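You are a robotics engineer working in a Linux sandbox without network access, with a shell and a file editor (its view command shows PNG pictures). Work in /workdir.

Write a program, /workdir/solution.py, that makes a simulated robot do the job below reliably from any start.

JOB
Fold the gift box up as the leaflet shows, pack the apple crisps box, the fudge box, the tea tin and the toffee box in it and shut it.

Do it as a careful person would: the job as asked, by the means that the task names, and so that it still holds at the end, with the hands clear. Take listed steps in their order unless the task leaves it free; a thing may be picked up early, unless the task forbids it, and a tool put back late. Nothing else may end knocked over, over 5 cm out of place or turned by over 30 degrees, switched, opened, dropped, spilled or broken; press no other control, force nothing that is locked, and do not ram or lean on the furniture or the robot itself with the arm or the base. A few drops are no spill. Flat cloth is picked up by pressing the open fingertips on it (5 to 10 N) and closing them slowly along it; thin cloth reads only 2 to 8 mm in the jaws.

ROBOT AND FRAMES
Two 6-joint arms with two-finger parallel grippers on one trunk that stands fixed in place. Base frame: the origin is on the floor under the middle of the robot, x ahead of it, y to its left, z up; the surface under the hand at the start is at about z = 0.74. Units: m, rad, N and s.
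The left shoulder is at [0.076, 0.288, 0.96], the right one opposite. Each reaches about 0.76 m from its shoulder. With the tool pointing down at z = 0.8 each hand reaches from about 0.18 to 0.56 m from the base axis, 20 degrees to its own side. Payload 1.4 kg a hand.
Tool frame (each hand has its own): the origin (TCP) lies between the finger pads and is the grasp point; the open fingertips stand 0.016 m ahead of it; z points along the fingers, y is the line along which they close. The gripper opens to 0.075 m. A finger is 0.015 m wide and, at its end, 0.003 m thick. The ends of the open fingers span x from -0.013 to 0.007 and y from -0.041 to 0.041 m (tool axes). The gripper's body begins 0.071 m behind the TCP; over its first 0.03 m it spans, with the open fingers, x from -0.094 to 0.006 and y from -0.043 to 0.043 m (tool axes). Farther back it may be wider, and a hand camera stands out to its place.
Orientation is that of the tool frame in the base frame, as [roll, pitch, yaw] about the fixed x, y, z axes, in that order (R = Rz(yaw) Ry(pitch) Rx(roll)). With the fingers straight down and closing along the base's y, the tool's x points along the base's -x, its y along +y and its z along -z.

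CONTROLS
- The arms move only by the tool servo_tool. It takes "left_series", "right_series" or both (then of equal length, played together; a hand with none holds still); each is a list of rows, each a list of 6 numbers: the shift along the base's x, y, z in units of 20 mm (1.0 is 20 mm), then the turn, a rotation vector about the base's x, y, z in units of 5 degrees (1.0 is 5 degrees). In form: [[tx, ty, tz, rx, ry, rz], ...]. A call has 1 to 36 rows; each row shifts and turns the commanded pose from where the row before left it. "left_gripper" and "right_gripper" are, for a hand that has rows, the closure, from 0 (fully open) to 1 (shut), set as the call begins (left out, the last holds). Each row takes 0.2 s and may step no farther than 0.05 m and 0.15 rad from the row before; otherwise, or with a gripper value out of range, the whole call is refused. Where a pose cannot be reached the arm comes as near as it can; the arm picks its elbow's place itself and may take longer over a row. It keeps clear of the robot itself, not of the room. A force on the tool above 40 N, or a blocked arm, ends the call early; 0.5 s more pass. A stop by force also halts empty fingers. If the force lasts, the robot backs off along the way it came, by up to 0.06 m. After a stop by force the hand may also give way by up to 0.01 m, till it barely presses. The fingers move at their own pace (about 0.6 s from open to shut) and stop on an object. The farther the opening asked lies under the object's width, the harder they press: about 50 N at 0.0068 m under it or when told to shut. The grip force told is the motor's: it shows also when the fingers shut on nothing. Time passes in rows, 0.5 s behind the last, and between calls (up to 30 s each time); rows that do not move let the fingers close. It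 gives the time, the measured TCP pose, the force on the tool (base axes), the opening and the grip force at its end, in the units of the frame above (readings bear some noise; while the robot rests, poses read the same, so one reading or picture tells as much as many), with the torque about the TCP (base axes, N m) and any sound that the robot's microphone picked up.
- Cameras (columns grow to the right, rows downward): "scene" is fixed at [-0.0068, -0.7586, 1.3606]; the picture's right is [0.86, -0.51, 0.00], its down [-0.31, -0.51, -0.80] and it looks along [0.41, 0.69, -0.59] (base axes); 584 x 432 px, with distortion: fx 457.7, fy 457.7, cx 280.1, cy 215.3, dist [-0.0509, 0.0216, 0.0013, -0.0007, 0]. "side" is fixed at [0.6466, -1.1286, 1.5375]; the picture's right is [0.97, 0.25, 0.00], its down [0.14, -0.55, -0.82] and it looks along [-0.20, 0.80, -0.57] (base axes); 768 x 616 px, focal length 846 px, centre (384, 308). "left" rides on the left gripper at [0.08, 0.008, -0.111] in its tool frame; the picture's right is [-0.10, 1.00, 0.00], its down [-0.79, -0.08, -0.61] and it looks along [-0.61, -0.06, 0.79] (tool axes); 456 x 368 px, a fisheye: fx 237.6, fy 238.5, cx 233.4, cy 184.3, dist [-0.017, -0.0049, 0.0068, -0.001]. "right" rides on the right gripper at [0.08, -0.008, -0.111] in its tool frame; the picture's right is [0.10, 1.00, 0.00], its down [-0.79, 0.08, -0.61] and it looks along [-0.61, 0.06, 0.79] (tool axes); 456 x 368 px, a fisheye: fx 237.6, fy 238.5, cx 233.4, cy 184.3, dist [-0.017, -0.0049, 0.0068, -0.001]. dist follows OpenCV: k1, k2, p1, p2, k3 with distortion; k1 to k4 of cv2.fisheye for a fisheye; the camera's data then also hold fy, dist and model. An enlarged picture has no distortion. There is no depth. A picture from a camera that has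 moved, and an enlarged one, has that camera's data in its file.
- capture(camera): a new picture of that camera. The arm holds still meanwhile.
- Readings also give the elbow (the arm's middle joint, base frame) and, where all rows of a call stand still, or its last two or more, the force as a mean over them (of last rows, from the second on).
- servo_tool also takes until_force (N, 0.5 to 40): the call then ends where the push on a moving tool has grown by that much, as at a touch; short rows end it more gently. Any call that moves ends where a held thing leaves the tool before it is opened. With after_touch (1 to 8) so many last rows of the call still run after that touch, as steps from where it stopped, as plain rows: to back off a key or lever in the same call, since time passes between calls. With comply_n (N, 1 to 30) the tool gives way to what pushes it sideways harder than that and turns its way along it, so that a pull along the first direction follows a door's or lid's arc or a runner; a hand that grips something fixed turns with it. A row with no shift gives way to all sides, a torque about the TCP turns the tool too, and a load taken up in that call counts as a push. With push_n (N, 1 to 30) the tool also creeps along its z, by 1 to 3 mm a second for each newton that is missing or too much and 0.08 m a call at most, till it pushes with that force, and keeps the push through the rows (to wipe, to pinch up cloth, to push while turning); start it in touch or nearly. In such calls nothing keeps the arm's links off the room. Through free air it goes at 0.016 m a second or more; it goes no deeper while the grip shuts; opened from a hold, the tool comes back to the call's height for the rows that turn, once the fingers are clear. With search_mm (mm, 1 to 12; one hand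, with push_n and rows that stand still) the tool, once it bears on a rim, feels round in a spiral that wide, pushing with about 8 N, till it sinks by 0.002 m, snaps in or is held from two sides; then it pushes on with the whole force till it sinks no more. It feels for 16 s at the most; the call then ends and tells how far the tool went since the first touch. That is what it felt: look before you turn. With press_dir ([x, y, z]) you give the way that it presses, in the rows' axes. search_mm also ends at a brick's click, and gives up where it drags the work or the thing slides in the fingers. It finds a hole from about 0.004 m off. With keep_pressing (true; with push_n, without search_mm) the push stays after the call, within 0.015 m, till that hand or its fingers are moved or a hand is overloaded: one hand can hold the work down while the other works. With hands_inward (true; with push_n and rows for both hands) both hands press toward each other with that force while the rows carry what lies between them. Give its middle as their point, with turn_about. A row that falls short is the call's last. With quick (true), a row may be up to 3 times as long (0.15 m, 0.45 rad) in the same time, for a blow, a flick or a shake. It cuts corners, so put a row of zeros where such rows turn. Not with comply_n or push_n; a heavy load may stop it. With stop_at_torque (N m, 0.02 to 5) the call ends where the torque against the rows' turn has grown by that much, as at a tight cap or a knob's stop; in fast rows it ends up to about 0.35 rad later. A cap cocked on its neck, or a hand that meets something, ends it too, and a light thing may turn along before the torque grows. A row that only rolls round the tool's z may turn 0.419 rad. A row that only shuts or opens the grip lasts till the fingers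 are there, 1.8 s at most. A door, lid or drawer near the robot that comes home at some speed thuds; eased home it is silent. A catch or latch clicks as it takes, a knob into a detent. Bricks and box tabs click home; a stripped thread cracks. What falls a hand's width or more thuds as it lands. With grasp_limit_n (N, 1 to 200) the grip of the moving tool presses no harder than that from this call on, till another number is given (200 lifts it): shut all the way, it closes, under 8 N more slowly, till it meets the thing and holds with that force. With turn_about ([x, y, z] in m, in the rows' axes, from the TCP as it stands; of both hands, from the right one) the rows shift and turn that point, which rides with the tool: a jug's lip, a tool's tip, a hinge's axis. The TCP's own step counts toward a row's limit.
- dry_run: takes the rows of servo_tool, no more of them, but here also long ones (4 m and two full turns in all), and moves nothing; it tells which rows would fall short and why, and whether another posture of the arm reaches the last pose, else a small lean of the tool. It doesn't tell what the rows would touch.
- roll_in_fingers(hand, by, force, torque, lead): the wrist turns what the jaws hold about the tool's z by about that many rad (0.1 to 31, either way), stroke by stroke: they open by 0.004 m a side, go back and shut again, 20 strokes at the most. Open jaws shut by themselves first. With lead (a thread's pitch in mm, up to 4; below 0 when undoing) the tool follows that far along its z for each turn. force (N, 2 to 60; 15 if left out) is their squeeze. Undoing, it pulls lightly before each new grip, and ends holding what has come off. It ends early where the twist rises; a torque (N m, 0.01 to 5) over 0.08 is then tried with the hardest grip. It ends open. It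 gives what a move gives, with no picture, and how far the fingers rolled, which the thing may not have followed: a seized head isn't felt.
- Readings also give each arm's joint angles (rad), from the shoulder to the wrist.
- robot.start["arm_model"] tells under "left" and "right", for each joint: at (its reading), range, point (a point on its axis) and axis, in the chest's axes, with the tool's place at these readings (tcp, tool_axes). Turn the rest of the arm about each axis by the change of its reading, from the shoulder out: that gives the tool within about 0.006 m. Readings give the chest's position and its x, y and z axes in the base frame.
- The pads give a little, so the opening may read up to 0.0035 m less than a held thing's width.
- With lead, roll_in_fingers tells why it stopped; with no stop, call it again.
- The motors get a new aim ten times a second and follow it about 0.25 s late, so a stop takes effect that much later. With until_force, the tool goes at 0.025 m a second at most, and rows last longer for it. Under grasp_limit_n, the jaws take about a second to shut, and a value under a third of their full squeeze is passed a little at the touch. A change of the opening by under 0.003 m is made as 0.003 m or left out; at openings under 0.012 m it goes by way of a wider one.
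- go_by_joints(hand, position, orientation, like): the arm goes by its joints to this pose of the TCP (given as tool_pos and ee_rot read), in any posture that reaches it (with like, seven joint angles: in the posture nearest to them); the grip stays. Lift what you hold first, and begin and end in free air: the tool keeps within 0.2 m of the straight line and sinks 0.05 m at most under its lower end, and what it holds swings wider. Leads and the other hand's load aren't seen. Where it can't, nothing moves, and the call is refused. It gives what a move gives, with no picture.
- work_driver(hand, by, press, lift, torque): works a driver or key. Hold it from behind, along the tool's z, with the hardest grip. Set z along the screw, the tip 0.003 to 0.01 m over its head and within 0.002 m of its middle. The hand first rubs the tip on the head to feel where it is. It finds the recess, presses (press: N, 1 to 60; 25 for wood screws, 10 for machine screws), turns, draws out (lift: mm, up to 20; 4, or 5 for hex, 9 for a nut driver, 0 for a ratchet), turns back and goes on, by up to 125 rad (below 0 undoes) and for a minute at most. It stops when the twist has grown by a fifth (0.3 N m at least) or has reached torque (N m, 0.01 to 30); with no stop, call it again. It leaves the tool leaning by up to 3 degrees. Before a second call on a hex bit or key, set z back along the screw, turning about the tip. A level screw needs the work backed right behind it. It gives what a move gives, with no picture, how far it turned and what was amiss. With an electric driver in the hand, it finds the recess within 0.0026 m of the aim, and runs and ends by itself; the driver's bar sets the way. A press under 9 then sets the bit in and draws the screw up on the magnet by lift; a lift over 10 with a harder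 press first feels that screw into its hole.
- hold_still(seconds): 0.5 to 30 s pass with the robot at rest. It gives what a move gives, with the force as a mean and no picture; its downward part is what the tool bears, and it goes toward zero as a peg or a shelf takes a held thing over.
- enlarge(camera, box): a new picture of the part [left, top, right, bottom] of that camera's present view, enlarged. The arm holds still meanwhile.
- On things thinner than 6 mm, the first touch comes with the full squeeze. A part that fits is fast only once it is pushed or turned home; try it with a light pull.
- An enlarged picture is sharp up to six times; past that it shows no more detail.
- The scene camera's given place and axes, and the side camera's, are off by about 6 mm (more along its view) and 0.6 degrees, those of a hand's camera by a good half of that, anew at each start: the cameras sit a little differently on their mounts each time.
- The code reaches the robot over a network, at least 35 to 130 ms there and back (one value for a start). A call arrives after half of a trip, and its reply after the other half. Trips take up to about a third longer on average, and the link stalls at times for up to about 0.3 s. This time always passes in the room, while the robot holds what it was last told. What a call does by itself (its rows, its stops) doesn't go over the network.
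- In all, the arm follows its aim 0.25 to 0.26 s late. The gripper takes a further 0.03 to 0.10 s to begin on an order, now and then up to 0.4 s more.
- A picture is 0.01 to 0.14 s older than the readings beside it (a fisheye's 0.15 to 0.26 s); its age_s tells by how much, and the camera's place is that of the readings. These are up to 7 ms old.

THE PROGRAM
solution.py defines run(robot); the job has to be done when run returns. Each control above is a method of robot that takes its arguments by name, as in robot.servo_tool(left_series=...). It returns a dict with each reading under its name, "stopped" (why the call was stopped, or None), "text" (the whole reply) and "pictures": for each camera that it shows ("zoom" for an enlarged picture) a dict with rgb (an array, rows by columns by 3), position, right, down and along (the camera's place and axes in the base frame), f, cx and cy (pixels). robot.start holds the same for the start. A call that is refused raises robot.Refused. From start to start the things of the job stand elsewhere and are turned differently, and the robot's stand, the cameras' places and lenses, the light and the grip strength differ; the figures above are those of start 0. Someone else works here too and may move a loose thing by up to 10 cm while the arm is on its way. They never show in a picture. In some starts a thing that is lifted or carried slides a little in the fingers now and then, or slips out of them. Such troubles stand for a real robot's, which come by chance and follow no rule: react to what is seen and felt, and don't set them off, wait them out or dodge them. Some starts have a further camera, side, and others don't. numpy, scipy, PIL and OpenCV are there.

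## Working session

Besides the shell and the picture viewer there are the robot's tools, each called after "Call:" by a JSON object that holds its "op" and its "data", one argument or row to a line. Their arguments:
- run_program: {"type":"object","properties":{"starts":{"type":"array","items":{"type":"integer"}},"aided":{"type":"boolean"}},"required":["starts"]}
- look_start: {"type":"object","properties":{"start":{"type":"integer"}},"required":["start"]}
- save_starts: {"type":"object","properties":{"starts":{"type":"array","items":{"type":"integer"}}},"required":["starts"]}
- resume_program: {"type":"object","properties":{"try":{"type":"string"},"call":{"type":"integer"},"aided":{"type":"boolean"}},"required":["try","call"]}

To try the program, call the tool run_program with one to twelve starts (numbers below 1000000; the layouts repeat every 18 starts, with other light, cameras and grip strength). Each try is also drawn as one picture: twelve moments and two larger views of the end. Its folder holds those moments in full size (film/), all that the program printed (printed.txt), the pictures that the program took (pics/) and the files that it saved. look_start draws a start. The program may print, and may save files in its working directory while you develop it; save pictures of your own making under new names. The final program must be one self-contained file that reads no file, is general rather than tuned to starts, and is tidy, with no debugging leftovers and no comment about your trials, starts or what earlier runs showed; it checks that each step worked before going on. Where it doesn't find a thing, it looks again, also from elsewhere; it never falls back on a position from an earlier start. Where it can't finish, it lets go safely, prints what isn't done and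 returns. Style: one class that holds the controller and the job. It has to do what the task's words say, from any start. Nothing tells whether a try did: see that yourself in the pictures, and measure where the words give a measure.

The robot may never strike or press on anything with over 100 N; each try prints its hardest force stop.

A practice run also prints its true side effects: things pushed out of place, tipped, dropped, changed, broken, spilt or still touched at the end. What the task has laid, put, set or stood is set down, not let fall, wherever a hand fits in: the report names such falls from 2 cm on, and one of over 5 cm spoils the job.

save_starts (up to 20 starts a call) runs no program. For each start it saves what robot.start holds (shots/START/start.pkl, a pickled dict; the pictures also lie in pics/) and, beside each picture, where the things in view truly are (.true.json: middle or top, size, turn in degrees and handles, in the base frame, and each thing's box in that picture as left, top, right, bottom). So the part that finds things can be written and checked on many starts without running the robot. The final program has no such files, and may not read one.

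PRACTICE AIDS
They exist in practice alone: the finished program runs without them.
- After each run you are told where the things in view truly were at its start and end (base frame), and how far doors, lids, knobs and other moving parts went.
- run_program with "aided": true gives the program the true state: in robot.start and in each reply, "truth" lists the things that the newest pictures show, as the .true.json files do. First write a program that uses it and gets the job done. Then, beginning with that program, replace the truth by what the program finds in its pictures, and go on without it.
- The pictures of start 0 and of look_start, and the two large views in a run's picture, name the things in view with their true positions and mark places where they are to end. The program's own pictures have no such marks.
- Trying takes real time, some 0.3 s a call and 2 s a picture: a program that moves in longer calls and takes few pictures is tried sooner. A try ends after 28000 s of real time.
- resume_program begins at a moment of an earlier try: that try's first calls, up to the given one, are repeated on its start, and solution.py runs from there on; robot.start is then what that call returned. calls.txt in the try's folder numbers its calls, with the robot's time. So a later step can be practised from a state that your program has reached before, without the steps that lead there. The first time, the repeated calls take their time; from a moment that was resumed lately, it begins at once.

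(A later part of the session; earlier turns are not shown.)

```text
truly, at the start (base frame, m): gift box middle [0.403, -0.163, 0.741], turned -69.0 degrees; apple crisps box middle [0.571, 0.125, 0.755], turned 60.0 degrees; gift box inside top [0.406, -0.161, 0.743], turned -69.0 degrees; fudge box middle [0.545, 0.253, 0.753], turned -4.0 degrees; tea tin middle [0.561, -0.486, 0.756], turned -70.0 degrees; toffee box middle [0.579, -0.338, 0.752], turned -58.0 degrees; gift box front wall middle [0.316, -0.196, 0.741], turned to 0.0 degrees (shut 90.0, open 0.0); gift box right front ear middle [0.363, -0.315, 0.741], turned to -0.0 degrees (shut 90.0, open 0.0); gift box right outer wall middle [0.452, -0.289, 0.741], turned to 0.0 degrees (shut 90.0, open 0.0); gift box right wall top middle [0.464, -0.321, 0.741], turned to 0.0 degrees (shut 90.0, open 0.0); gift box left front ear middle [0.271, -0.077, 0.741], turned to -0.0 degrees (shut 90.0, open 0.0); gift box right inner wall middle [0.477, -0.353, 0.741], turned to 0.0 degrees (shut 90.0, open 0.0); gift box left outer wall middle [0.354, -0.037, 0.741], turned to 0.0 degrees (shut 90.0, open 0.0); gift box back wall middle [0.489, -0.129, 0.741], turned to -0.0 degrees (shut 90.0, open 0.0); gift box right back ear middle [0.534, -0.248, 0.741], turned to 0.0 degrees (shut 90.0, open 0.0); gift box left wall top middle [0.341, -0.005, 0.741], turned to 0.0 degrees (shut 90.0, open 0.0)
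truly, at the end (base frame, m): gift box middle [0.428, 0.026, 0.741], turned -87.0 degrees; apple crisps box middle [0.451, 0.444, 0.755], turned -55.0 degrees; gift box inside top [0.432, 0.026, 0.743], turned -87.0 degrees; fudge box middle [0.347, 0.441, 0.753], turned 124.0 degrees; tea tin middle [0.48, -0.47, 0.756], turned -36.0 degrees; toffee box middle [0.345, -0.439, 0.752], turned -124.0 degrees; gift box left back ear middle [0.455, 0.128, 0.771], turned to 89.0 degrees (shut 90.0, open 0.0); gift box left outer wall middle [0.421, 0.153, 0.762], turned to 40.4 degrees (shut 90.0, open 0.0); gift box left wall top middle [0.42, 0.178, 0.786], turned to 37.2 degrees (shut 90.0, open 0.0); gift box left front ear middle [0.377, 0.123, 0.779], turned to 89.6 degrees (shut 90.0, open 0.0); gift box left inner wall middle [0.419, 0.184, 0.82], turned to 1.7 degrees (shut 90.0, open 0.0); gift box left lid wing middle [0.482, 0.144, 0.865], turned to -1.4 degrees (shut 90.0, open 0.0); gift box right inner wall middle [0.438, -0.173, 0.76], turned to -1.2 degrees (shut 90.0, open 0.0); gift box back wall middle [0.488, 0.029, 0.773], turned to 92.0 degrees (shut 90.0, open 0.0); gift box right wall top middle [0.437, -0.143, 0.743], turned to 29.9 degrees (shut 90.0, open 0.0); gift box lid middle [0.488, 0.029, 0.864], turned to -2.6 degrees (shut 90.0, open 0.0)
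truly, parts that move: gift box front wall turns from 90 (shut) to 0 (open) degrees: 0 at the start, 0 to 161.2 on the way, 71.3 at the end; gift box right front ear turns from 90 (shut) to 0 (open) degrees: -0 at the start, -78 to 30.7 on the way, 4.7 at the end; gift box right outer wall turns from 90 (shut) to 0 (open) degrees: 0 at the start, -14.9 to 5.5 on the way, 0.3 at the end; gift box right wall top turns from 90 (shut) to 0 (open) degrees: 0 at the start, 0 to 78.7 on the way, 29.9 at the end; gift box left front ear turns from 90 (shut) to 0 (open) degrees: -0 at the start, -78 to 172 on the way, 89.6 at the end; gift box right inner wall turns from 90 (shut) to 0 (open) degrees: 0 at the start, -1.8 to 13.2 on the way, -1.2 at the end; gift box left outer wall turns from 90 (shut) to 0 (open) degrees: 0 at the start, 0 to 84.8 on the way, 40.4 at the end; gift box back wall turns from 90 (shut) to 0 (open) degrees: -0 at the start, -0.3 to 92.2 on the way, 92 at the end
-4.3 -2.7 -0.2 bw=46 fw=81 lbe=90 lfe=90 rbe=92 rfe=5
  [352] stroke: bw=86 fw=81 lbe=85 lfe=90 rbe=92 rfe=5 | err 4 -2 6.4 tilt 2 gaps 2.0 0.0
  [355] fit r n 270 417 -2 5.8 moved 2 -2 5.8 back=86(0) | err 1.1 0.4 0.6 bw=86 lbe=85 lfe=90 rbe=92 rfe=5
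  [365] stroke: bw=92 fw=81 lfe=90 rbe=91 rfe=4 | err 5 -2 0.4 tilt 2 gaps 26.0 2.0
  [368] fit l n 279 420 2 0.7 moved 5 2 0.7  | err 0.4 -4.3 -0.2 bw=92 fw=81 rbe=91 rfe=4
  [372] under: bw=92 rbe=91 rfe=9 row=6 | err -2 -4 0.8 tilt 6 gaps 56.0 2.0
  [375] side up: bw=92 lfe=90 liw=7 low=29 lwt=8 rbe=90 rfe=5 | err -0 -0 0.8 tilt 0 gaps 56.0 2.2
  [379] kinked: lbe=94 lfe=90 liw=16 low=6 lwt=92 rbe=90 rfe=5 | err -1 -0 0.8 tilt 0 gaps 2.7 2.2
  [381] raised: lbe=94 lfe=90 llw=-4 low=85 lwt=9 rbe=90 rfe=5 | err -1 -0 0.8 tilt 0 gaps 2.2 2.2
  [384] side free: bw=92 liw=2 lwt=37 rbe=90 rfe=5 | err -1 -0 0.8 tilt 0 gaps 37.2 2.2
  [387] fit l n 260 418 -1 1.3 moved -0 0 0.6 back=91(0) | err -1.1 -0.5 0.2 bw=92 lfe=90 liw=2 lwt=37 rbe=90 rfe=5
  [399] fit r n 189 419 -3 2.0 moved 1 -2 0.7  | err -0.8 1.1 -0.6 bw=92 fw=71 lbe=90 lfe=90 lid=-4 liw=2 low=41 lwt=37
  [403] under: lbe=90 lfe=90 liw=2 low=41 lwt=37 rfe=5 | err -1 2 -0.6 tilt 7 gaps 2.0 55.8
  [406] side up: lbe=89 lfe=90 liw=2 low=41 lwt=37 rfe=5 riw=13 row=3 rwt=44 | err 0 -1 -0.6 tilt 1 gaps 2.2 56.0
  [412] fit r n 194 423 18 3.0 moved 4 18 0.9  | err -0.4 1.9 -0.5 bw=92 fw=71 lbe=89 lfe=90 lid=-3 liw=2 low=40 lwt=37
  [416] under: lbe=89 lfe=90 liw=2 low=40 lwt=37 rfe=5 riw=3 row=3 rwt=52 | err 1 3 0.5 tilt 4 gaps 2.0 56.0
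  [419] side up: bw=92 lbe=89 lfe=90 liw=2 low=40 lwt=37 rfe=5 riw=5 rwt=59 | err -0 0 0.5 tilt 0 gaps 2.5 56.0
  [425] fit r n 194 423 20 3.1 moved 1 -1 0.1  | err -1.0 1.4 0.4 bw=92 lbe=89 lfe=90 lid=-3 liw=2 low=40 lwt=37
  [429] under: lbe=90 lfe=90 liw=2 low=40 lwt=37 rfe=5 riw=9 row=-15 rwt=75 | err 0 2 0.4 tilt 4 gaps 2.2 56.5
  [432] side up: bw=92 lbe=89 lfe=90 liw=2 low=40 lwt=37 rfe=5 riw=5 rwt=60 | err 0 1 0.4 tilt 0 gaps 2.5 56.5
Traceback (most recent call last):
  File "solution.py", line 1708, in go
    getattr(s, name)(*args)
    ~~~~~~~~~~~~~~~~^^^^^^^
  File "solution.py", line 1197, in prepare_sides
    self.crease_side(hand)
    ~~~~~~~~~~~~~~~~^^^^^^
  File "solution.py", line 1174, in crease_side
    raise RuntimeError('a side panel could not be lifted')
RuntimeError: a side panel could not be lifted

  [436] failed: bw=92 lbe=89 lfe=90 lid=-3 liw=2 low=40 lwt=37 rwt=30 | err 0 1 0.4 tilt 0 gaps 2.5 56.5

start 14: the program ran to its end; ended at 1102 s after 660 calls; force stops 0; side effects: none; picture: runs/101_start14/film.png
truly, at the start (base frame, m): gift box middle [0.27, 0.069, 0.741], turned -103.0 degrees; apple crisps box middle [0.262, 0.368, 0.755], turned -131.0 degrees; gift box inside top [0.274, 0.068, 0.743], turned -103.0 degrees; fudge box middle [0.443, 0.32, 0.753], turned -89.0 degrees; tea tin middle [0.549, -0.224, 0.756], turned -18.0 degrees; toffee box middle [0.375, -0.272, 0.752], turned -99.0 degrees; gift box right back ear middle [0.331, -0.075, 0.741], turned to 0.0 degrees (shut 90.0, open 0.0); gift box left wall top middle [0.308, 0.235, 0.741], turned to 0.0 degrees (shut 90.0, open 0.0); gift box left outer wall middle [0.3, 0.201, 0.741], turned to 0.0 degrees (shut 90.0, open 0.0); gift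 box left inner wall middle [0.315, 0.268, 0.741], turned to 0.0 degrees (shut 90.0, open 0.0); gift box right outer wall middle [0.24, -0.062, 0.741], turned to 0.0 degrees (shut 90.0, open 0.0); gift box left back ear middle [0.388, 0.173, 0.741], turned to 0.0 degrees (shut 90.0, open 0.0); gift box right wall top middle [0.232, -0.096, 0.741], turned to 0.0 degrees (shut 90.0, open 0.0); gift box right lid wing middle [0.425, -0.084, 0.741], turned to 0.0 degrees (shut 90.0, open 0.0); gift box left front ear middle [0.209, 0.214, 0.741], turned to -0.0 degrees (shut 90.0, open 0.0); gift box right inner wall middle [0.225, -0.13, 0.741], turned to 0.0 degrees (shut 90.0, open 0.0)
truly, at the end (base frame, m): gift box middle [0.438, 0.007, 0.741], turned -89.0 degrees; apple crisps box middle [0.472, 0.051, 0.758], turned 91.0 degrees; fudge box middle [0.476, -0.024, 0.756], turned 91.0 degrees; tea tin middle [0.42, -0.035, 0.759], turned 91.0 degrees; toffee box middle [0.418, 0.041, 0.755], turned -92.0 degrees; gift box right wall top middle [0.439, -0.093, 0.804], turned to 90.6 degrees (shut 90.0, open 0.0); gift box left wall top middle [0.437, 0.107, 0.804], turned to 93.8 degrees (shut 90.0, open 0.0); gift box right front ear middle [0.405, -0.093, 0.772], turned to 89.5 degrees (shut 90.0, open 0.0); gift box left front ear middle [0.402, 0.107, 0.772], turned to 89.5 degrees (shut 90.0, open 0.0); gift box right outer wall middle [0.439, -0.096, 0.773], turned to 89.6 degrees (shut 90.0, open 0.0); gift box left outer wall middle [0.437, 0.111, 0.773], turned to 89.6 degrees (shut 90.0, open 0.0); gift box right inner wall middle [0.439, -0.089, 0.773], turned to 88.7 degrees (shut 90.0, open 0.0); gift box right lid wing middle [0.439, -0.085, 0.779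], turned to 89.0 degrees (shut 90.0, open 0.0); gift box left inner wall middle [0.437, 0.104, 0.773], turned to 85.5 degrees (shut 90.0, open 0.0); gift box left lid wing middle [0.437, 0.1, 0.779], turned to 89.0 degrees (shut 90.0, open 0.0); gift box right back ear middle [0.473, -0.093, 0.771], turned to 89.6 degrees (shut 90.0, open 0.0)
truly, parts that move: gift box right back ear turns from 90 (shut) to 0 (open) degrees: 0 at the start, 0 to 172 on the way, 89.6 at the end; gift box left wall top turns from 90 (shut) to 0 (open) degrees: 0 at the start, 0 to 103.2 on the way, 93.8 at the end; gift box left outer wall turns from 90 (shut) to 0 (open) degrees: 0 at the start, 0 to 90.3 on the way, 89.6 at the end; gift box left inner wall turns from 90 (shut) to 0 (open) degrees: 0 at the start, -1.3 to 112.3 on the way, 85.5 at the end; gift box right outer wall turns from 90 (shut) to 0 (open) degrees: 0 at the start, 0 to 90.4 on the way, 89.6 at the end; gift box left back ear turns from 90 (shut) to 0 (open) degrees: 0 at the start, 0 to 172 on the way, 89.6 at the end; gift box right wall top turns from 90 (shut) to 0 (open) degrees: 0 at the start, 0 to 110.1 on the way, 90.6 at the end; gift box right lid wing turns from 90 (shut) to 0 (open) degrees: 0 at the start, -1.5 to 94.9 on the way, 89 at the end
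.0 0 gaps 74.9 74.9
  [574] sight toffee box misfit 0.010 [ 299. -444.   55.] true [0.299, -0.437, 0.752] -124.0 0 gaps 74.9 74.9
  [582] sight toffee box misfit 0.017 [ 300. -445.   55.] true [0.3, -0.437, 0.752] -125.0 0 gaps 74.9 39.5
  [590] set down: bw=90 fw=89 lbe=90 lfe=90 liw=95 low=90 lwt=84 rfe=90 riw=89 | err -1 -0 -0.4 tilt 0 gaps 74.9 39.5
    down r tip [-21.   36.4  17.5] F [-0.2 -0.9  0.9] gap 39.5
  [595] fit r n 174 405 -8 0.9 moved -3 -1 0.7  | err -1.9 1.3 -0.1 bw=90 fw=89 rbe=90 rfe=90 riw=89 row=90 rwt=91
  seen toffee box 0.45150563
  [598] packed: bw=90 fw=89 rbe=90 rfe=90 riw=89 row=90 rwt=91 | err -2 1 -0.1 tilt 0 gaps 74.9 74.5
== pack_items  call 599  t=999
  [603] fit l n 599 404 -10 0.1 moved -1 -3 -0.8 lid=-1(0) | err -0.8 4.1 0.7 lbe=90 liw=95 low=90 lwt=84 row=90 rwt=91
  [611] fit r n 579 407 -3 0.7 moved 3 7 0.6 lid=0(0) | err -3.6 -3.3 0.1 bw=90 lbe=90 lfe=90 liw=95 low=90 lwt=84
  [618] wings: lfe=90 liw=95 llw=93 low=90 lwt=84 rfe=90 riw=89 rlw=95 row=90 rwt=91 | err -1 1 -0.2 tilt 0 gaps 2.1 2.1
  [624] fit r n 255 434 2 0.3 moved -1 2 0.3 lid=50(0) | err 0.7 -1.7 0.5 bw=91 fw=89 lbe=90 lfe=90 lid=50 liw=95 llw=93 low=90 lwt=84 tf=-5
  [627] lid held: fw=90 lbe=90 lfe=90 lid=50 liw=95 llw=93 low=90 lwt=84 rlw=88 tf=-5 | err 1 -2 0.5 tilt 0 gaps 2.1 64.0
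  [632] fit l n 282 436 -2 -0.1 moved 2 -4 -0.4 lid=50(0) | err -1.7 1.3 -0.1 lbe=90 lfe=90 lid=48 liw=95 llw=88 low=90 lwt=84 rlw=88 rwt=91
  [635] propped: fw=90 lbe=90 lfe=90 lid=48 liw=95 llw=88 low=90 lwt=84 rlw=88 | err 1 -3 -0.5 tilt 0 gaps 0.0 64.0
    at l tip [-41.6  84.5  62.7] F [-1.2  2.1 12.4] gap 0.0
  !! call 640 servo_tool stopped in row 2 (right hand): the held thing left the tool; the commanded pose is now the measured one []
  !! call 642 servo_tool stopped in row 3 (right hand): the held thing left the tool; the commanded pose is now the measured one []
  [644] flap: lbe=90 lfe=90 lid=51 liw=86 llw=88 low=90 lwt=95 rlw=88 rwt=91 tf=116 | err 6 -2 0.5 tilt 0 gaps 0.0 36.7
  [648] carried: fw=90 lid=76 llw=89 lwt=94 rfe=90 riw=89 rlw=89 row=90 rwt=91 tf=105 | err 6 -2 0.5 tilt 0 gaps 0.0 38.8
  [653] shut: lbe=90 lfe=90 lid=91 liw=86 llw=89 low=90 lwt=94 rfe=90 rlw=89 rwt=91 | err 6 -2 0.5 tilt 0 gaps 0.0 59.8
    realign left [-2.  2. -5.] True
    realign right [-6. -2. -5.] True
  [659] fit r n 426 439 3 0.4 moved 5 0 0.1 lid=88(0) | err 0.3 -2.1 0.5 bw=91 fw=89 lid=91 rbe=90 rfe=90 riw=89 rlw=89 row=90 rwt=91 tf=89
== shut_lid  call 660  t=1102

start 17: the program ran to its end; ended at 1109 s after 696 calls; force stops 0; side effects: none; picture: runs/101_start17/film.png
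truly, at the start (base frame, m): gift box middle [0.305, 0.053, 0.741], turned -94.0 degrees; apple crisps box middle [0.312, 0.455, 0.755], turned -164.0 degrees; gift box inside top [0.309, 0.053, 0.743], turned -94.0 degrees; fudge box middle [0.474, 0.261, 0.753], turned -81.0 degrees; tea tin middle [0.39, -0.176, 0.756], turned 65.0 degrees; toffee box middle [0.351, -0.291, 0.752], turned 168.0 degrees; gift box right outer wall middle [0.295, -0.081, 0.741], turned to 0.0 degrees (shut 90.0, open 0.0); gift box right wall top middle [0.292, -0.116, 0.741], turned to 0.0 degrees (shut 90.0, open 0.0); gift box left outer wall middle [0.314, 0.188, 0.741], turned to 0.0 degrees (shut 90.0, open 0.0); gift box left back ear middle [0.405, 0.174, 0.741], turned to 0.0 degrees (shut 90.0, open 0.0); gift box left wall top middle [0.317, 0.223, 0.741], turned to 0.0 degrees (shut 90.0, open 0.0); gift box right back ear middle [0.387, -0.08, 0.741], turned to 0.0 degrees (shut 90.0, open 0.0); gift box right inner wall middle [0.29, -0.15, 0.741], turned to 0.0 degrees (shut 90.0, open 0.0); gift box left inner wall middle [0.319, 0.257, 0.741], turned to 0.0 degrees (shut 90.0, open 0.0); gift box right front ear middle [0.204, -0.067, 0.741], turned to -0.0 degrees (shut 90.0, open 0.0); gift box left front ear middle [0.222, 0.187, 0.741], turned to -0.0 degrees (shut 90.0, open 0.0)
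truly, at the end (base frame, m): gift box middle [0.443, -0.002, 0.741], turned -87.0 degrees; apple crisps box middle [0.476, 0.048, 0.758], turned 92.0 degrees; gift box inside top [0.447, -0.002, 0.743], turned -87.0 degrees; fudge box middle [0.482, -0.029, 0.756], turned 94.0 degrees; tea tin middle [0.427, -0.042, 0.759], turned 92.0 degrees; toffee box middle [0.424, 0.036, 0.755], turned -88.0 degrees; gift box right wall top middle [0.449, -0.103, 0.805], turned to 90.4 degrees (shut 90.0, open 0.0); gift box left wall top middle [0.438, 0.098, 0.804], turned to 94.1 degrees (shut 90.0, open 0.0); gift box right front ear middle [0.414, -0.104, 0.772], turned to 89.5 degrees (shut 90.0, open 0.0); gift box left front ear middle [0.403, 0.096, 0.772], turned to 89.5 degrees (shut 90.0, open 0.0); gift box right outer wall middle [0.449, -0.106, 0.773], turned to 89.6 degrees (shut 90.0, open 0.0); gift box left outer wall middle [0.438, 0.101, 0.773], turned to 89.6 degrees (shut 90.0, open 0.0); gift box right inner wall middle [0.449, -0.099, 0.773], turned to 89.0 degrees (shut 90.0, open 0.0); gift box right lid wing middle [0.448, -0.095, 0.779], turned to 89.0 degrees (shut 90.0, open 0.0); gift box left inner wall middle [0.438, 0.094, 0.773], turned to 85.3 degrees (shut 90.0, open 0.0); gift box left lid wing middle [0.438, 0.09, 0.779], turned to 89.0 degrees (shut 90.0, open 0.0)
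truly, parts that move: gift box right outer wall turns from 90 (shut) to 0 (open) degrees: 0 at the start, 0 to 90.4 on the way, 89.6 at the end; gift box right wall top turns from 90 (shut) to 0 (open) degrees: 0 at the start, 0 to 109.4 on the way, 90.4 at the end; gift box left outer wall turns from 90 (shut) to 0 (open) degrees: 0 at the start, 0 to 90.4 on the way, 89.6 at the end; gift box left back ear turns from 90 (shut) to 0 (open) degrees: 0 at the start, 0 to 172 on the way, 89.6 at the end; gift box left wall top turns from 90 (shut) to 0 (open) degrees: 0 at the start, 0 to 105.3 on the way, 94.1 at the end; gift box right back ear turns from 90 (shut) to 0 (open) degrees: 0 at the start, 0 to 172 on the way, 89.6 at the end; gift box right inner wall turns from 90 (shut) to 0 (open) degrees: 0 at the start, -1.9 to 110.4 on the way, 89 at the end; gift box left inner wall turns from 90 (shut) to 0 (open) degrees: 0 at the start, -1.3 to 112.6 on the way, 85.3 at the end
tool; the commanded pose is now the measured one []
  !! call 634 servo_tool stopped in row 3 (right hand): the held thing left the tool; the commanded pose is now the measured one []
  !! call 636 servo_tool stopped in row 3 (right hand): the held thing left the tool; the commanded pose is now the measured one []
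  [638] flap: lbe=90 lfe=90 lid=51 liw=86 llw=89 low=90 lwt=94 rlw=88 rwt=90 tf=109 | err 10 1 0.7 tilt 0 gaps 0.0 38.2
  [642] carried: fw=91 lfe=90 lid=61 llw=88 lwt=94 rfe=90 riw=89 rlw=88 rwt=90 tf=102 | err 18 6 2.7 tilt 0 gaps 0.0 38.7
  [647] shut: lbe=90 lfe=90 lid=65 liw=85 llw=88 low=90 lwt=94 rlw=88 rwt=90 tf=49 | err 12 1 1.7 tilt 0 gaps 0.0 59.8
    realign left [-2.  0. -5.] True
    realign right [-4. -2. -5.] True
  [653] fit r n 243 443 1 3.6 moved 10 1 3.2 lid=65(0) | err 2.1 -0.2 -1.4 bw=91 fw=91 lid=65 rbe=90 rfe=90 riw=89 rlw=88 row=90 rwt=90 tf=49
  [656] fit l n 326 449 -1 2.3 moved 5 -2 -1.3 lid=66(0) | err -3.4 2.1 -0.1 lfe=90 liw=85 llw=88 low=90 lwt=94 rfe=90 riw=89 rlw=88 row=90 rwt=90
  [659] lid lifted: lfe=90 lid=33 liw=85 llw=86 low=90 lwt=94 rlw=86 row=90 rwt=90 tf=50 | err -3 -1 0.9 tilt 0 gaps 0.0 74.8
  [662] fit r n 292 443 -0 3.8 moved -6 0 1.5 lid=34(0) | err 2.5 -1.3 -0.6 fw=91 lbe=90 lfe=90 lid=33 liw=85 llw=86 low=90 lwt=94 rlw=86 tf=50
  [665] lid held: lbe=90 lfe=90 lid=33 liw=85 llw=86 low=90 lwt=94 rlw=86 rwt=90 tf=54 | err 3 -1 -0.6 tilt 0 gaps 0.0 63.8
  [669] fit l n 371 448 -3 3.9 moved 5 -3 0.1 lid=34(0) | err -3.8 0.4 0.3 lbe=90 lfe=90 lid=34 liw=85 llw=86 low=90 lwt=94 rlw=86 rwt=90 tf=54
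  [672] propped: fw=91 lbe=90 lfe=90 lid=34 liw=85 llw=87 low=90 lwt=94 rlw=86 tf=54 | err 2 -2 0.4 tilt 0 gaps 0.0 63.8
    at l tip [-40.6  86.8  61. ] F [-1.4  1.7 12.1] gap 0.0
  !! call 678 servo_tool stopped in row 2 (right hand): the held thing left the tool; the commanded pose is now the measured one []
  [680] flap: lbe=90 lfe=90 lid=51 liw=86 llw=88 low=90 lwt=95 rlw=88 rwt=90 tf=122 | err 4 -2 -0.6 tilt 0 gaps 0.0 37.8
  [684] carried: fw=91 lid=76 llw=89 lwt=94 rfe=90 riw=89 rlw=89 row=90 rwt=90 tf=112 | err 2 -0 0.4 tilt 0 gaps 0.0 36.7
  [689] shut: lbe=90 lfe=90 lid=91 liw=85 llw=89 low=90 lwt=94 rfe=90 rlw=89 rwt=90 | err 1 -0 -0.6 tilt 0 gaps 0.0 60.1
    realign left [-3.  2. -5.] True
    realign right [-6. -2. -2.] True
  [695] fit r n 415 443 0 3.7 moved -0 1 -0.1 lid=88(0) | err 0.6 -1.2 -0.5 bw=91 fw=89 lid=91 rbe=90 rfe=90 riw=89 rlw=89 row=90 rwt=90 tf=89
== shut_lid  call 696  t=1109
```

```bash
cd /workdir; cp -r src bak/src101; echo == 13; grep -n -B2 -A28 "== front_wall" runs/101_start13/printed.txt | cut -c1-220; echo == 7; sed -n '/== front_wall/,/\[499\]/p' runs/101_start7/printed.txt | cut -c1-220
```

```text
== 13
59-    at r tip [ -2.5 -57.3  23. ] F [-4.9 -2.2 25.2] gap 39.5
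60-  [314] fit r n 192 428 -13 -8.4 moved 1 -3 -0.2 front=92(0) | err -2.5 -0.2 0.8 bw=47 fw=90 lbe=90 lfe=-40 rbe=92 rfe=-40
61:== front_wall  call 315  t=571
62-  [320] fit r n 201 425 -10 -8.2 moved -3 2 0.1  | err -0.1 -1.4 0.7 bw=47 fw=90 lbe=90 lfe=-40 rbe=92 rfe=-40
63-  [325] tucked: bw=46 fw=94 lbe=90 lfe=-40 rfe=15 | err 1 -0 -0.3 tilt 0 gaps 0.0 0.0
64-  [329] fit r n 206 426 -10 -8.6 moved 2 0 -0.4  | err -1.1 -0.4 0.0 bw=46 fw=90 lbe=90 lfe=-40 rbe=92 rfe=5
65-  [335] fit l n 149 423 -10 -7.7 moved -3 1 0.9  | err 2.1 -1.1 -0.9 bw=46 fw=90 lbe=90 lfe=-40 rbe=92 rfe=5
66-  [340] tucked: bw=46 fw=90 lbe=90 lfe=172 rbe=92 rfe=5 | err 2 -1 -0.9 tilt 0 gaps 4.5 0.0
67-== front_ears  call 342  t=633
68-  [345] fit l n 174 430 -8 -8.4 moved 6 2 -0.6 back=46(0) | err -4.3 -2.7 -0.2 bw=46 fw=81 lbe=90 lfe=90 rbe=92 rfe=5
69-  [352] stroke: bw=86 fw=81 lbe=85 lfe=90 rbe=92 rfe=5 | err 4 -2 6.4 tilt 2 gaps 2.0 0.0
70-  [355] fit r n 270 417 -2 5.8 moved 2 -2 5.8 back=86(0) | err 1.1 0.4 0.6 bw=86 lbe=85 lfe=90 rbe=92 rfe=5
71-  [365] stroke: bw=92 fw=81 lfe=90 rbe=91 rfe=4 | err 5 -2 0.4 tilt 2 gaps 26.0 2.0
72-  [368] fit l n 279 420 2 0.7 moved 5 2 0.7  | err 0.4 -4.3 -0.2 bw=92 fw=81 rbe=91 rfe=4
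73-  [372] under: bw=92 rbe=91 rfe=9 row=6 | err -2 -4 0.8 tilt 6 gaps 56.0 2.0
74-  [375] side up: bw=92 lfe=90 liw=7 low=29 lwt=8 rbe=90 rfe=5 | err -0 -0 0.8 tilt 0 gaps 56.0 2.2
75-  [379] kinked: lbe=94 lfe=90 liw=16 low=6 lwt=92 rbe=90 rfe=5 | err -1 -0 0.8 tilt 0 gaps 2.7 2.2
76-  [381] raised: lbe=94 lfe=90 llw=-4 low=85 lwt=9 rbe=90 rfe=5 | err -1 -0 0.8 tilt 0 gaps 2.2 2.2
77-  [384] side free: bw=92 liw=2 lwt=37 rbe=90 rfe=5 | err -1 -0 0.8 tilt 0 gaps 37.2 2.2
78-  [387] fit l n 260 418 -1 1.3 moved -0 0 0.6 back=91(0) | err -1.1 -0.5 0.2 bw=92 lfe=90 liw=2 lwt=37 rbe=90 rfe=5
79-  [399] fit r n 189 419 -3 2.0 moved 1 -2 0.7  | err -0.8 1.1 -0.6 bw=92 fw=71 lbe=90 lfe=90 lid=-4 liw=2 low=41 lwt=37
80-  [403] under: lbe=90 lfe=90 liw=2 low=41 lwt=37 rfe=5 | err -1 2 -0.6 tilt 7 gaps 2.0 55.8
81-  [406] side up: lbe=89 lfe=90 liw=2 low=41 lwt=37 rfe=5 riw=13 row=3 rwt=44 | err 0 -1 -0.6 tilt 1 gaps 2.2 56.0
82-  [412] fit r n 194 423 18 3.0 moved 4 18 0.9  | err -0.4 1.9 -0.5 bw=92 fw=71 lbe=89 lfe=90 lid=-3 liw=2 low=40 lwt=37
83-  [416] under: lbe=89 lfe=90 liw=2 low=40 lwt=37 rfe=5 riw=3 row=3 rwt=52 | err 1 3 0.5 tilt 4 gaps 2.0 56.0
84-  [419] side up: bw=92 lbe=89 lfe=90 liw=2 low=40 lwt=37 rfe=5 riw=5 rwt=59 | err -0 0 0.5 tilt 0 gaps 2.5 56.0
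85-  [425] fit r n 194 423 20 3.1 moved 1 -1 0.1  | err -1.0 1.4 0.4 bw=92 lbe=89 lfe=90 lid=-3 liw=2 low=40 lwt=37
86-  [429] under: lbe=90 lfe=90 liw=2 low=40 lwt=37 rfe=5 riw=9 row=-15 rwt=75 | err 0 2 0.4 tilt 4 gaps 2.2 56.5
87-  [432] side up: bw=92 lbe=89 lfe=90 liw=2 low=40 lwt=37 rfe=5 riw=5 rwt=60 | err 0 1 0.4 tilt 0 gaps 2.5 56.5
88-Traceback (most recent call last):
89-  File "solution.py", line 1708, in go
== 7
== front_wall  call 267  t=472
  [272] fit r n 137 417 -11 -9.4 moved -3 0 0.3  | err 2.6 -0.1 0.5 bw=45 fw=89 lbe=90 lfe=-40 rbe=90 rfe=-40
  [277] tucked: bw=44 fw=92 lbe=90 lfe=-40 rfe=96 | err 4 1 0.5 tilt 0 gaps 0.0 2.7
  [281] fit r n 152 419 -12 -8.8 moved 3 -1 0.5  | err 0.7 1.6 -0.1 bw=44 fw=90 lbe=90 lfe=-40 rbe=90 rfe=50
  [287] fit l n 154 419 -10 -7.9 moved -1 2 0.9  | err 1.4 -1.2 -1.0 bw=44 fw=90 lbe=90 lfe=-40 rbe=90 rfe=50
  [292] tucked: bw=44 fw=90 lbe=90 lfe=172 rbe=90 rfe=50 | err 1 -1 -1.0 tilt 0 gaps 4.9 0.0
== front_ears  call 294  t=534
  [297] fit l n 183 426 -11 -8.5 moved 7 -1 -0.5 back=46(0) | err -5.3 -0.7 -0.4 fw=82 lbe=90 lfe=90 rbe=90 rfe=50
  [304] stroke: bw=85 fw=82 lbe=88 lfe=90 rbe=90 rfe=50 | err -2 -2 2.1 tilt 0 gaps 2.2 0.0
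  [307] fit r n 302 413 -1 2.1 moved -2 -1 2.1 back=85(0) | err -0.2 -0.9 0.0 bw=85 lbe=88 lfe=90 rbe=90 rfe=50
  [317] stroke: bw=92 fw=82 lfe=90 rbe=90 rfe=50 | err 0 -3 1.1 tilt 0 gaps 26.2 2.2
  [320] fit l n 270 417 -2 1.0 moved 2 -2 1.0  | err -2.3 -0.3 0.1 bw=92 fw=82 lid=-2 rbe=90 rfe=50
  [324] under: bw=92 rbe=90 rfe=50 row=6 | err -2 -1 0.1 tilt 6 gaps 55.6 2.2
  [327] side up: bw=92 liw=7 low=30 lwt=8 rbe=89 rfe=50 | err -1 4 0.1 tilt 0 gaps 55.9 2.2
  [331] kinked: lbe=94 lfe=90 liw=9 low=6 lwt=100 rbe=89 rfe=50 | err -1 4 -0.9 tilt 0 gaps 2.4 2.2
  [333] raised: lbe=94 lfe=90 llw=-4 low=86 lwt=9 rbe=90 rfe=50 | err -3 2 1.1 tilt 0 gaps 2.2 2.4
  [336] side free: bw=92 lwt=39 rbe=90 rfe=50 | err -3 3 0.1 tilt 0 gaps 37.3 2.4
  [339] fit l n 224 415 -4 1.6 moved -2 2 0.6 back=90(0) | err -1.6 0.5 -0.5 bw=92 lfe=90 lwt=39 rbe=90 rfe=50
  [351] fit r n 238 415 -3 1.4 moved 0 1 -0.2  | err -1.0 -0.8 -0.3 bw=92 fw=82 lbe=91 lfe=90 lid=-6 low=42 lwt=39
  [355] under: lbe=90 lfe=90 low=42 lwt=39 rfe=50 | err -2 1 -0.3 tilt 6 gaps 2.2 55.6
  [358] side up: lbe=89 lfe=90 low=42 lwt=39 rfe=54 riw=8 row=28 rwt=9 | err 1 -4 0.7 tilt 0 gaps 2.2 55.6
  [362] kinked: lbe=89 lfe=90 low=42 lwt=39 rbe=94 rfe=72 row=4 rwt=108 | err 1 -4 0.7 tilt 0 gaps 2.4 2.4
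  [364] raised: lbe=90 lfe=90 low=42 lwt=39 rbe=94 rfe=88 riw=-2 row=86 rwt=9 | err -1 -3 -0.3 tilt 0 gaps 2.4 2.2
  [367] side free: bw=92 lbe=90 lfe=90 low=42 lwt=39 rwt=41 | err -1 -4 -0.3 tilt 0 gaps 2.4 37.3
== prepare_sides  call 367  t=645
  [370] fit r n 180 411 -0 1.1 moved -1 -3 -0.2  | err 0.0 -1.2 -0.1 bw=92 lbe=90 lfe=90 low=42 lwt=39 rfe=63
  [375] clamped: lbe=90 lfe=90 low=42 lwt=39 rbe=92 rfe=63 row=38 rwt=41 | err 0 -1 -0.1 tilt 0 gaps 2.4 2.4
  [385] walls upright: lfe=90 lwt=39 rbe=91 rfe=58 row=21 rwt=41 | err -1 -1 0.9 tilt 0 gaps 22.1 1.9
  [388] fit l n 252 411 -4 1.6 moved 0 -4 0.5 outer+1=37(1) | err -1.3 2.9 0.4 bw=92 fw=79 rbe=91 rfe=58 row=21 rwt=41
  [392] funnel: lbe=90 lfe=90 llw=-4 low=80 lwt=47 rbe=91 rfe=58 row=21 rwt=41 | err -1 3 0.4 tilt 0 gaps 58.1 1.9
  [396] outer up: lbe=90 lfe=90 liw=9 llw=-4 low=85 lwt=65 rbe=90 rfe=58 row=21 rwt=41 | err 0 3 -0.6 tilt 0 gaps 41.8 2.2
  [401] rolled: lbe=90 lfe=92 liw=95 low=90 lwt=55 rbe=89 rfe=57 row=20 rwt=41 | err 3 4 -1.6 tilt 0 gaps 29.2 2.2
  [404] squeezed: lbe=90 lfe=90 liw=119 low=90 lwt=61 rbe=89 rfe=57 row=17 rwt=41 | err 3 4 -1.6 tilt 0 gaps 8.6 2.2
    at l tip [ 26.1 103.6  31.7] F [-0.5  3.3  0. ] gap 8.6
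  [409] eased: lbe=90 lfe=90 liw=114 low=90 lwt=66 rbe=89 rfe=57 row=15 rwt=41 | err 3 4 -1.6 tilt 0 gaps 8.9 13.0
    at l tip [-42.4 102.7  69.8] F [-1.5  1.4 10.4] gap 8.9
    holder r tip [  3.8 -97.9  25.4] F [ 0.8  1.1 -0.2] gap 13.0
  [411] pressed 14: lbe=90 lfe=90 liw=114 low=90 lwt=66 rbe=89 rfe=57 row=15 rwt=41 | err 3 4 -1.6 tilt 0 gaps 8.9 13.0
    at l tip [-41.7 103.8  69.5] F [-1.2  1.2 11.7] gap 8.9
  [413] pressed 19: lbe=90 lfe=90 liw=114 low=90 lwt=66 rbe=89 rfe=57 row=15 rwt=41 | err 3 4 -1.6 tilt 0 gaps 8.9 13.0
    at l tip [-42.2 103.8  69. ] F [-2.1  1.8 17.3] gap 8.9
  [415] pressed 22: lbe=90 lfe=90 liw=114 low=90 lwt=66 rbe=89 rfe=57 row=15 rwt=41 | err 3 4 -1.6 tilt 0 gaps 8.9 13.0
    at l tip [-42.6 103.8  68.5] F [-1.7  0.6 21.2] gap 8.9
  [417] pressed 18: lbe=90 lfe=90 liw=108 low=90 lwt=69 rbe=89 rfe=57 row=15 rwt=41 | err 3 4 -1.6 tilt 0 gaps 13.2 13.0
    at l tip [-42.2 101.8  68.2] F [ 0.8  0.1 14.7] gap 13.2
  [419] pressed 18: lbe=90 lfe=90 liw=110 low=90 lwt=70 rbe=89 rfe=57 row=15 rwt=41 | err 3 4 -1.6 tilt 0 gaps 9.5 13.0
    at l tip [-41.9 102.7  68.4] F [-2.5  2.  15. ] gap 9.5
  [421] pressed 22: lbe=90 lfe=90 liw=110 low=90 lwt=70 rbe=89 rfe=57 row=15 rwt=41 | err 3 4 -1.6 tilt 0 gaps 9.5 13.0
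    at l tip [-41.9 103.1  68.2] F [-1.1  0.5 17.5] gap 9.5
  [423] pressed 20: lbe=90 lfe=90 liw=109 low=90 lwt=70 rbe=89 rfe=57 row=15 rwt=40 | err 3 4 -1.6 tilt 0 gaps 13.2 13.0
    at l tip [-42.7 101.8  67.8] F [ 0.3 -1.4 14.7] gap 13.2
  [428] squeezed: lbe=90 lfe=90 liw=111 low=90 lwt=69 rbe=88 rfe=57 row=15 rwt=40 | err 2 5 -0.6 tilt 0 gaps 8.9 2.2
    at l tip [ 17.1 105.8  21.8] F [-1.1  3.4  0.1] gap 8.9
  [433] eased: lbe=91 lfe=91 liw=110 low=90 lwt=69 rbe=89 rfe=57 row=15 rwt=40 | err 2 5 -0.6 tilt 0 gaps 10.0 13.0
    at l tip [-45.  103.6  68.8] F [-2.7  3.8 16.8] gap 10.0
    holder r tip [  4.3 -97.9  23.4] F [-2.8 -0.7  1. ] gap 13.0
  [435] pressed 14: lbe=90 lfe=90 liw=110 low=90 lwt=70 rbe=89 rfe=57 row=15 rwt=40 | err 2 5 -0.6 tilt 0 gaps 9.2 13.0
    at l tip [-45.  104.1  68.2] F [-2.5  1.5 17. ] gap 9.2
  [437] pressed 19: lbe=90 lfe=90 liw=106 low=90 lwt=74 rbe=89 rfe=57 row=15 rwt=40 | err 2 4 -0.6 tilt 0 gaps 9.2 13.0
    at l tip [-45.3 104.6  67.6] F [-1.8  0.3 22.1] gap 9.2
  [439] pressed 22: lbe=90 lfe=90 liw=101 low=90 lwt=80 rbe=89 rfe=57 row=14 rwt=40 | err 2 4 -0.6 tilt 0 gaps 9.5 13.0
    at l tip [-45.2 104.6  66.3] F [-3.5  0.1 23.3] gap 9.5
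  [441] pressed 18: lbe=90 lfe=90 liw=97 low=90 lwt=83 rbe=89 rfe=57 row=10 rwt=40 | err 2 4 -0.6 tilt 0 gaps 13.2 13.0
    at l tip [-46.1 103.   66. ] F [-1.6 -0.8 18.4] gap 13.2
  [445] latched 2: lbe=90 lfe=90 liw=95 low=90 lwt=84 rbe=89 rfe=57 row=10 rwt=40 | err 3 2 -1.6 tilt 0 gaps 30.2 13.0
  [453] fit r n 285 417 -8 1.8 moved 6 -1 0.1 outer-1=6(0) | err -0.9 -0.0 -0.7 bw=86 fw=87 lbe=90 lfe=90 liw=96 low=90 lwt=84
  [457] funnel: lbe=90 lfe=90 liw=95 low=90 lwt=85 rbe=91 rfe=56 row=9 rwt=44 | err -2 1 -0.7 tilt 2 gaps 8.9 58.6
  [461] outer up: lbe=90 lfe=90 liw=94 low=90 lwt=87 rbe=91 rfe=57 row=12 rwt=62 | err -1 1 -0.7 tilt 3 gaps 9.5 42.9
  [466] rolled: lbe=90 lfe=90 liw=95 low=90 lwt=86 rbe=91 rfe=54 riw=3 row=12 rwt=94 | err 6 4 3.3 tilt 0 gaps 8.9 30.0
  [469] squeezed: lbe=90 lfe=90 liw=94 low=90 lwt=86 rbe=91 rfe=38 row=5 rwt=100 | err 6 7 2.3 tilt 0 gaps 9.2 4.1
    at r tip [  22.3 -151.9   24.3] F [ 0.5 -9.1  3.5] gap 4.1
  [471] latched 0: lbe=90 lfe=90 liw=95 low=90 lwt=86 rbe=91 rfe=39 riw=3 row=7 rwt=100 | err 6 6 2.3 tilt 0 gaps 9.2 30.5
  [475] fit r n 237 419 8 3.6 moved 4 3 1.9  | err -1.3 0.1 -0.5 bw=86 fw=85 lbe=90 lfe=90 liw=95 low=90 lwt=85
  [479] funnel: lbe=90 lfe=90 liw=94 low=90 lwt=86 rbe=91 rfe=39 row=7 rwt=53 | err -1 -1 -0.5 tilt 1 gaps 9.2 58.3
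  [483] outer up: lbe=90 lfe=90 liw=93 low=90 lwt=88 rbe=91 rfe=40 row=8 rwt=67 | err -3 -1 -1.5 tilt 2 gaps 9.7 43.5
  [488] rolled: lbe=90 lfe=90 liw=94 low=90 lwt=87 rbe=91 rfe=38 riw=2 row=7 rwt=99 | err 3 1 2.5 tilt 0 gaps 9.2 30.8
  !! call 490 servo_tool stopped in row 2 (right hand): the held thing left the tool; the commanded pose is now the measured one []
  [492] squeezed: lbe=90 lfe=90 liw=94 low=90 lwt=87 rbe=91 rfe=15 riw=10 rwt=92 | err 6 1 1.5 tilt 0 gaps 9.2 4.6
    at r tip [  10.6 -160.3   14. ] F [ -4.9 -16.    7.5] gap 4.6
  [494] latched 0: lbe=90 lfe=90 liw=94 low=90 lwt=87 rbe=91 rfe=21 riw=3 row=2 rwt=99 | err 6 1 1.5 tilt 0 gaps 9.2 31.3
    realign right [-0.  8. -2.] True
  [499] fit r n 228 422 8 3.8 moved 2 -0 0.2  | err -1.7 0.3 0.3 bw=87 fw=85 lbe=90 lfe=90 liw=94 low=90 lwt=86
```

```bash
cd /workdir && sed -n '/== roll_sides/,/\[611\]/p' runs/101_start3/printed.txt | cut -c1-200; for k in 0 1 4 5 8 9 10 14 17; do echo "-- $k"; grep -A1 "set down" runs/101_start$k/printed.txt | grep "down . tip" | cut -c1-70; done
```

```text
== roll_sides  call 545  t=913
  [550] fit l n 209 415 -19 0.4 moved 2 4 -0.1  | err -1.4 -1.9 0.9 bw=89 fw=90 lbe=90 lfe=90 liw=98 low=90 lwt=81
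  [554] sight apple crisps box misfit 0.023 [455. 470. 126.] true [0.453, 0.462, 0.755] 126.0 0 gaps 75.0 75.0
  [557] sight apple crisps box misfit 0.015 [456. 468. 126.] true [0.453, 0.462, 0.755] 126.0 0 gaps 75.0 75.0
  [564] sight apple crisps box misfit 0.027 [455. 468. 127.] true [0.452, 0.461, 0.755] 126.0 0 gaps 42.8 75.0
  [570] set down: bw=89 fw=90 lbe=90 lfe=90 liw=98 low=90 lwt=81 riw=90 | err -1 -2 0.9 tilt 0 gaps 42.8 75.0
    down l tip [33.1 41.8 21.4] F [-0.8  1.9 -1.1] gap 42.8
  [575] fit l n 210 417 -18 0.1 moved 2 1 -0.2  | err -1.9 -3.3 1.1 bw=89 fw=90 lbe=90 lfe=90 liw=98 low=90 lwt=81
  seen apple crisps box 0.30493802
  [578] packed: bw=89 fw=90 lbe=90 lfe=90 liw=98 low=90 lwt=81 | err -2 -3 1.1 tilt 0 gaps 75.0 75.0
  [582] sight fudge box misfit 0.022 [347. 443. 123.] true [0.346, 0.436, 0.753] -57.0 0 gaps 75.0 75.0
  [585] sight fudge box misfit 0.020 [347. 443. 123.] true [0.346, 0.436, 0.753] -57.0 0 gaps 75.0 75.0
  [592] sight fudge box misfit 0.016 [346. 442. 123.] true [0.345, 0.435, 0.753] -57.0 0 gaps 41.2 75.0
  [599] set down: bw=89 fw=90 liw=98 rbe=90 rfe=90 riw=89 row=90 rwt=90 | err -2 -3 1.1 tilt 0 gaps 41.2 75.0
    down l tip [ 32.5 -36.   23.9] F [-0.5 -0.2  3.1] gap 41.2
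  [604] fit l n 222 422 -19 -0.2 moved 5 -2 -0.4  | err -2.0 -2.5 0.5 bw=89 fw=90 lbe=90 lfe=90 liw=98 low=90 lwt=81
  seen fudge box 0.28218266
  [607] packed: bw=89 fw=90 lbe=90 lfe=90 liw=98 low=90 lwt=81 | err -2 -3 0.5 tilt 0 gaps 75.0 75.0
  [611] sight tea tin misfit 0.029 [ 344. -476.   50.] true [0.345, -0.476, 0.756] -130.0 0 gaps 75.0 75.0
-- 0
    down l tip [29.8 41.  22. ] F [-0.3 -0.3  0.3] gap 42.8
    down l tip [ 31.8 -38.8  26. ] F [-1.4  0.9  2.2] gap 41.2
    down r tip [-20.3 -45.4  23.3] F [ 1.6 -1.1  1.6] gap 44.0
    down r tip [-19.7  32.4  15.4] F [ 1.  -0.4  1.5] gap 39.6
-- 1
    down l tip [30.7 46.4 22.4] F [ 0.2 -0.1  0.3] gap 42.6
    down l tip [ 28.7 -34.9  22.5] F [-1.5  1.3  2.4] gap 41.2
    down r tip [-21.8 -43.4  23.3] F [-0.7 -1.5  2.8] gap 43.8
    down r tip [-18.1  36.1  16.9] F [ 0.9 -0.3  1.8] gap 39.8
-- 4
    down l tip [28.8 45.5 21.9] F [-0.5  0.1  0. ] gap 42.3
    down l tip [ 28.6 -35.2  23.7] F [-2.1  0.3  1.9] gap 40.9
    down r tip [-21.  -43.4  25.6] F [ 1.  -0.7  0.4] gap 43.7
    down r tip [-20.4  35.6  17.7] F [0.6 0.  1.6] gap 39.5
-- 5
    down l tip [29.4 45.2 23.3] F [-0.1  0.3 -0.5] gap 42.9
    down l tip [ 29.9 -34.4  25.2] F [-1.9 -0.2  3.4] gap 41.6
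    down r tip [-21.5 -43.4  21.7] F [ 0.1  0.5 -0.4] gap 43.8
    down r tip [-19.7  35.   13.1] F [ 0.  -1.2  0.4] gap 39.7
-- 8
    down l tip [31.3 45.1 23. ] F [-1.2  0.6  0.3] gap 43.0
    down l tip [ 31.9 -33.7  23.4] F [-1.6  2.   3.5] gap 40.9
    down r tip [-21.  -41.8  20.2] F [ 4.6  3.6 -0.2] gap 43.7
    down r tip [-19.3  37.9  16.1] F [0.2 0.1 0.2] gap 39.5
-- 9
    down l tip [31.8 44.5 21.4] F [-0.3 -0.   0.6] gap 43.0
    down l tip [ 31.  -33.   24.5] F [-1.4  1.8  3. ] gap 41.2
    down r tip [-20.1 -42.3  22.1] F [0.9 0.2 0.7] gap 43.9
    down r tip [-19.5  34.9  14.1] F [ 0.4 -0.6  1. ] gap 39.7
-- 10
    down l tip [30.5 43.8 22.4] F [-0.7  0.6  0.4] gap 42.9
    down l tip [ 31.1 -33.9  23.2] F [-0.2 -0.   2. ] gap 41.7
    down r tip [-21.3 -44.8  22.7] F [0.3 0.  0.7] gap 43.8
    down r tip [-19.8  32.8  15.3] F [ 1.5 -1.2  0.4] gap 39.6
-- 14
    down l tip [31.4 41.9 22.2] F [0.4 0.2 0.9] gap 42.7
    down l tip [ 31.  -35.   24.6] F [-0.5 -0.2  4.3] gap 41.6
    down r tip [-21.6 -41.9  21.6] F [-0.4  0.1  0.7] gap 43.7
    down r tip [-21.   36.4  17.5] F [-0.2 -0.9  0.9] gap 39.5
-- 17
    down l tip [29.8 45.  23. ] F [-0.9  0.2  1.3] gap 42.9
    down l tip [ 32.7 -33.7  23.7] F [-1.   0.2  3.2] gap 41.5
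    down r tip [-21.7 -39.3  20.7] F [0.3 0.  0.5] gap 43.8
    down r tip [-20.2  39.5  16.6] F [0.2 0.8 2.2] gap 39.4
```

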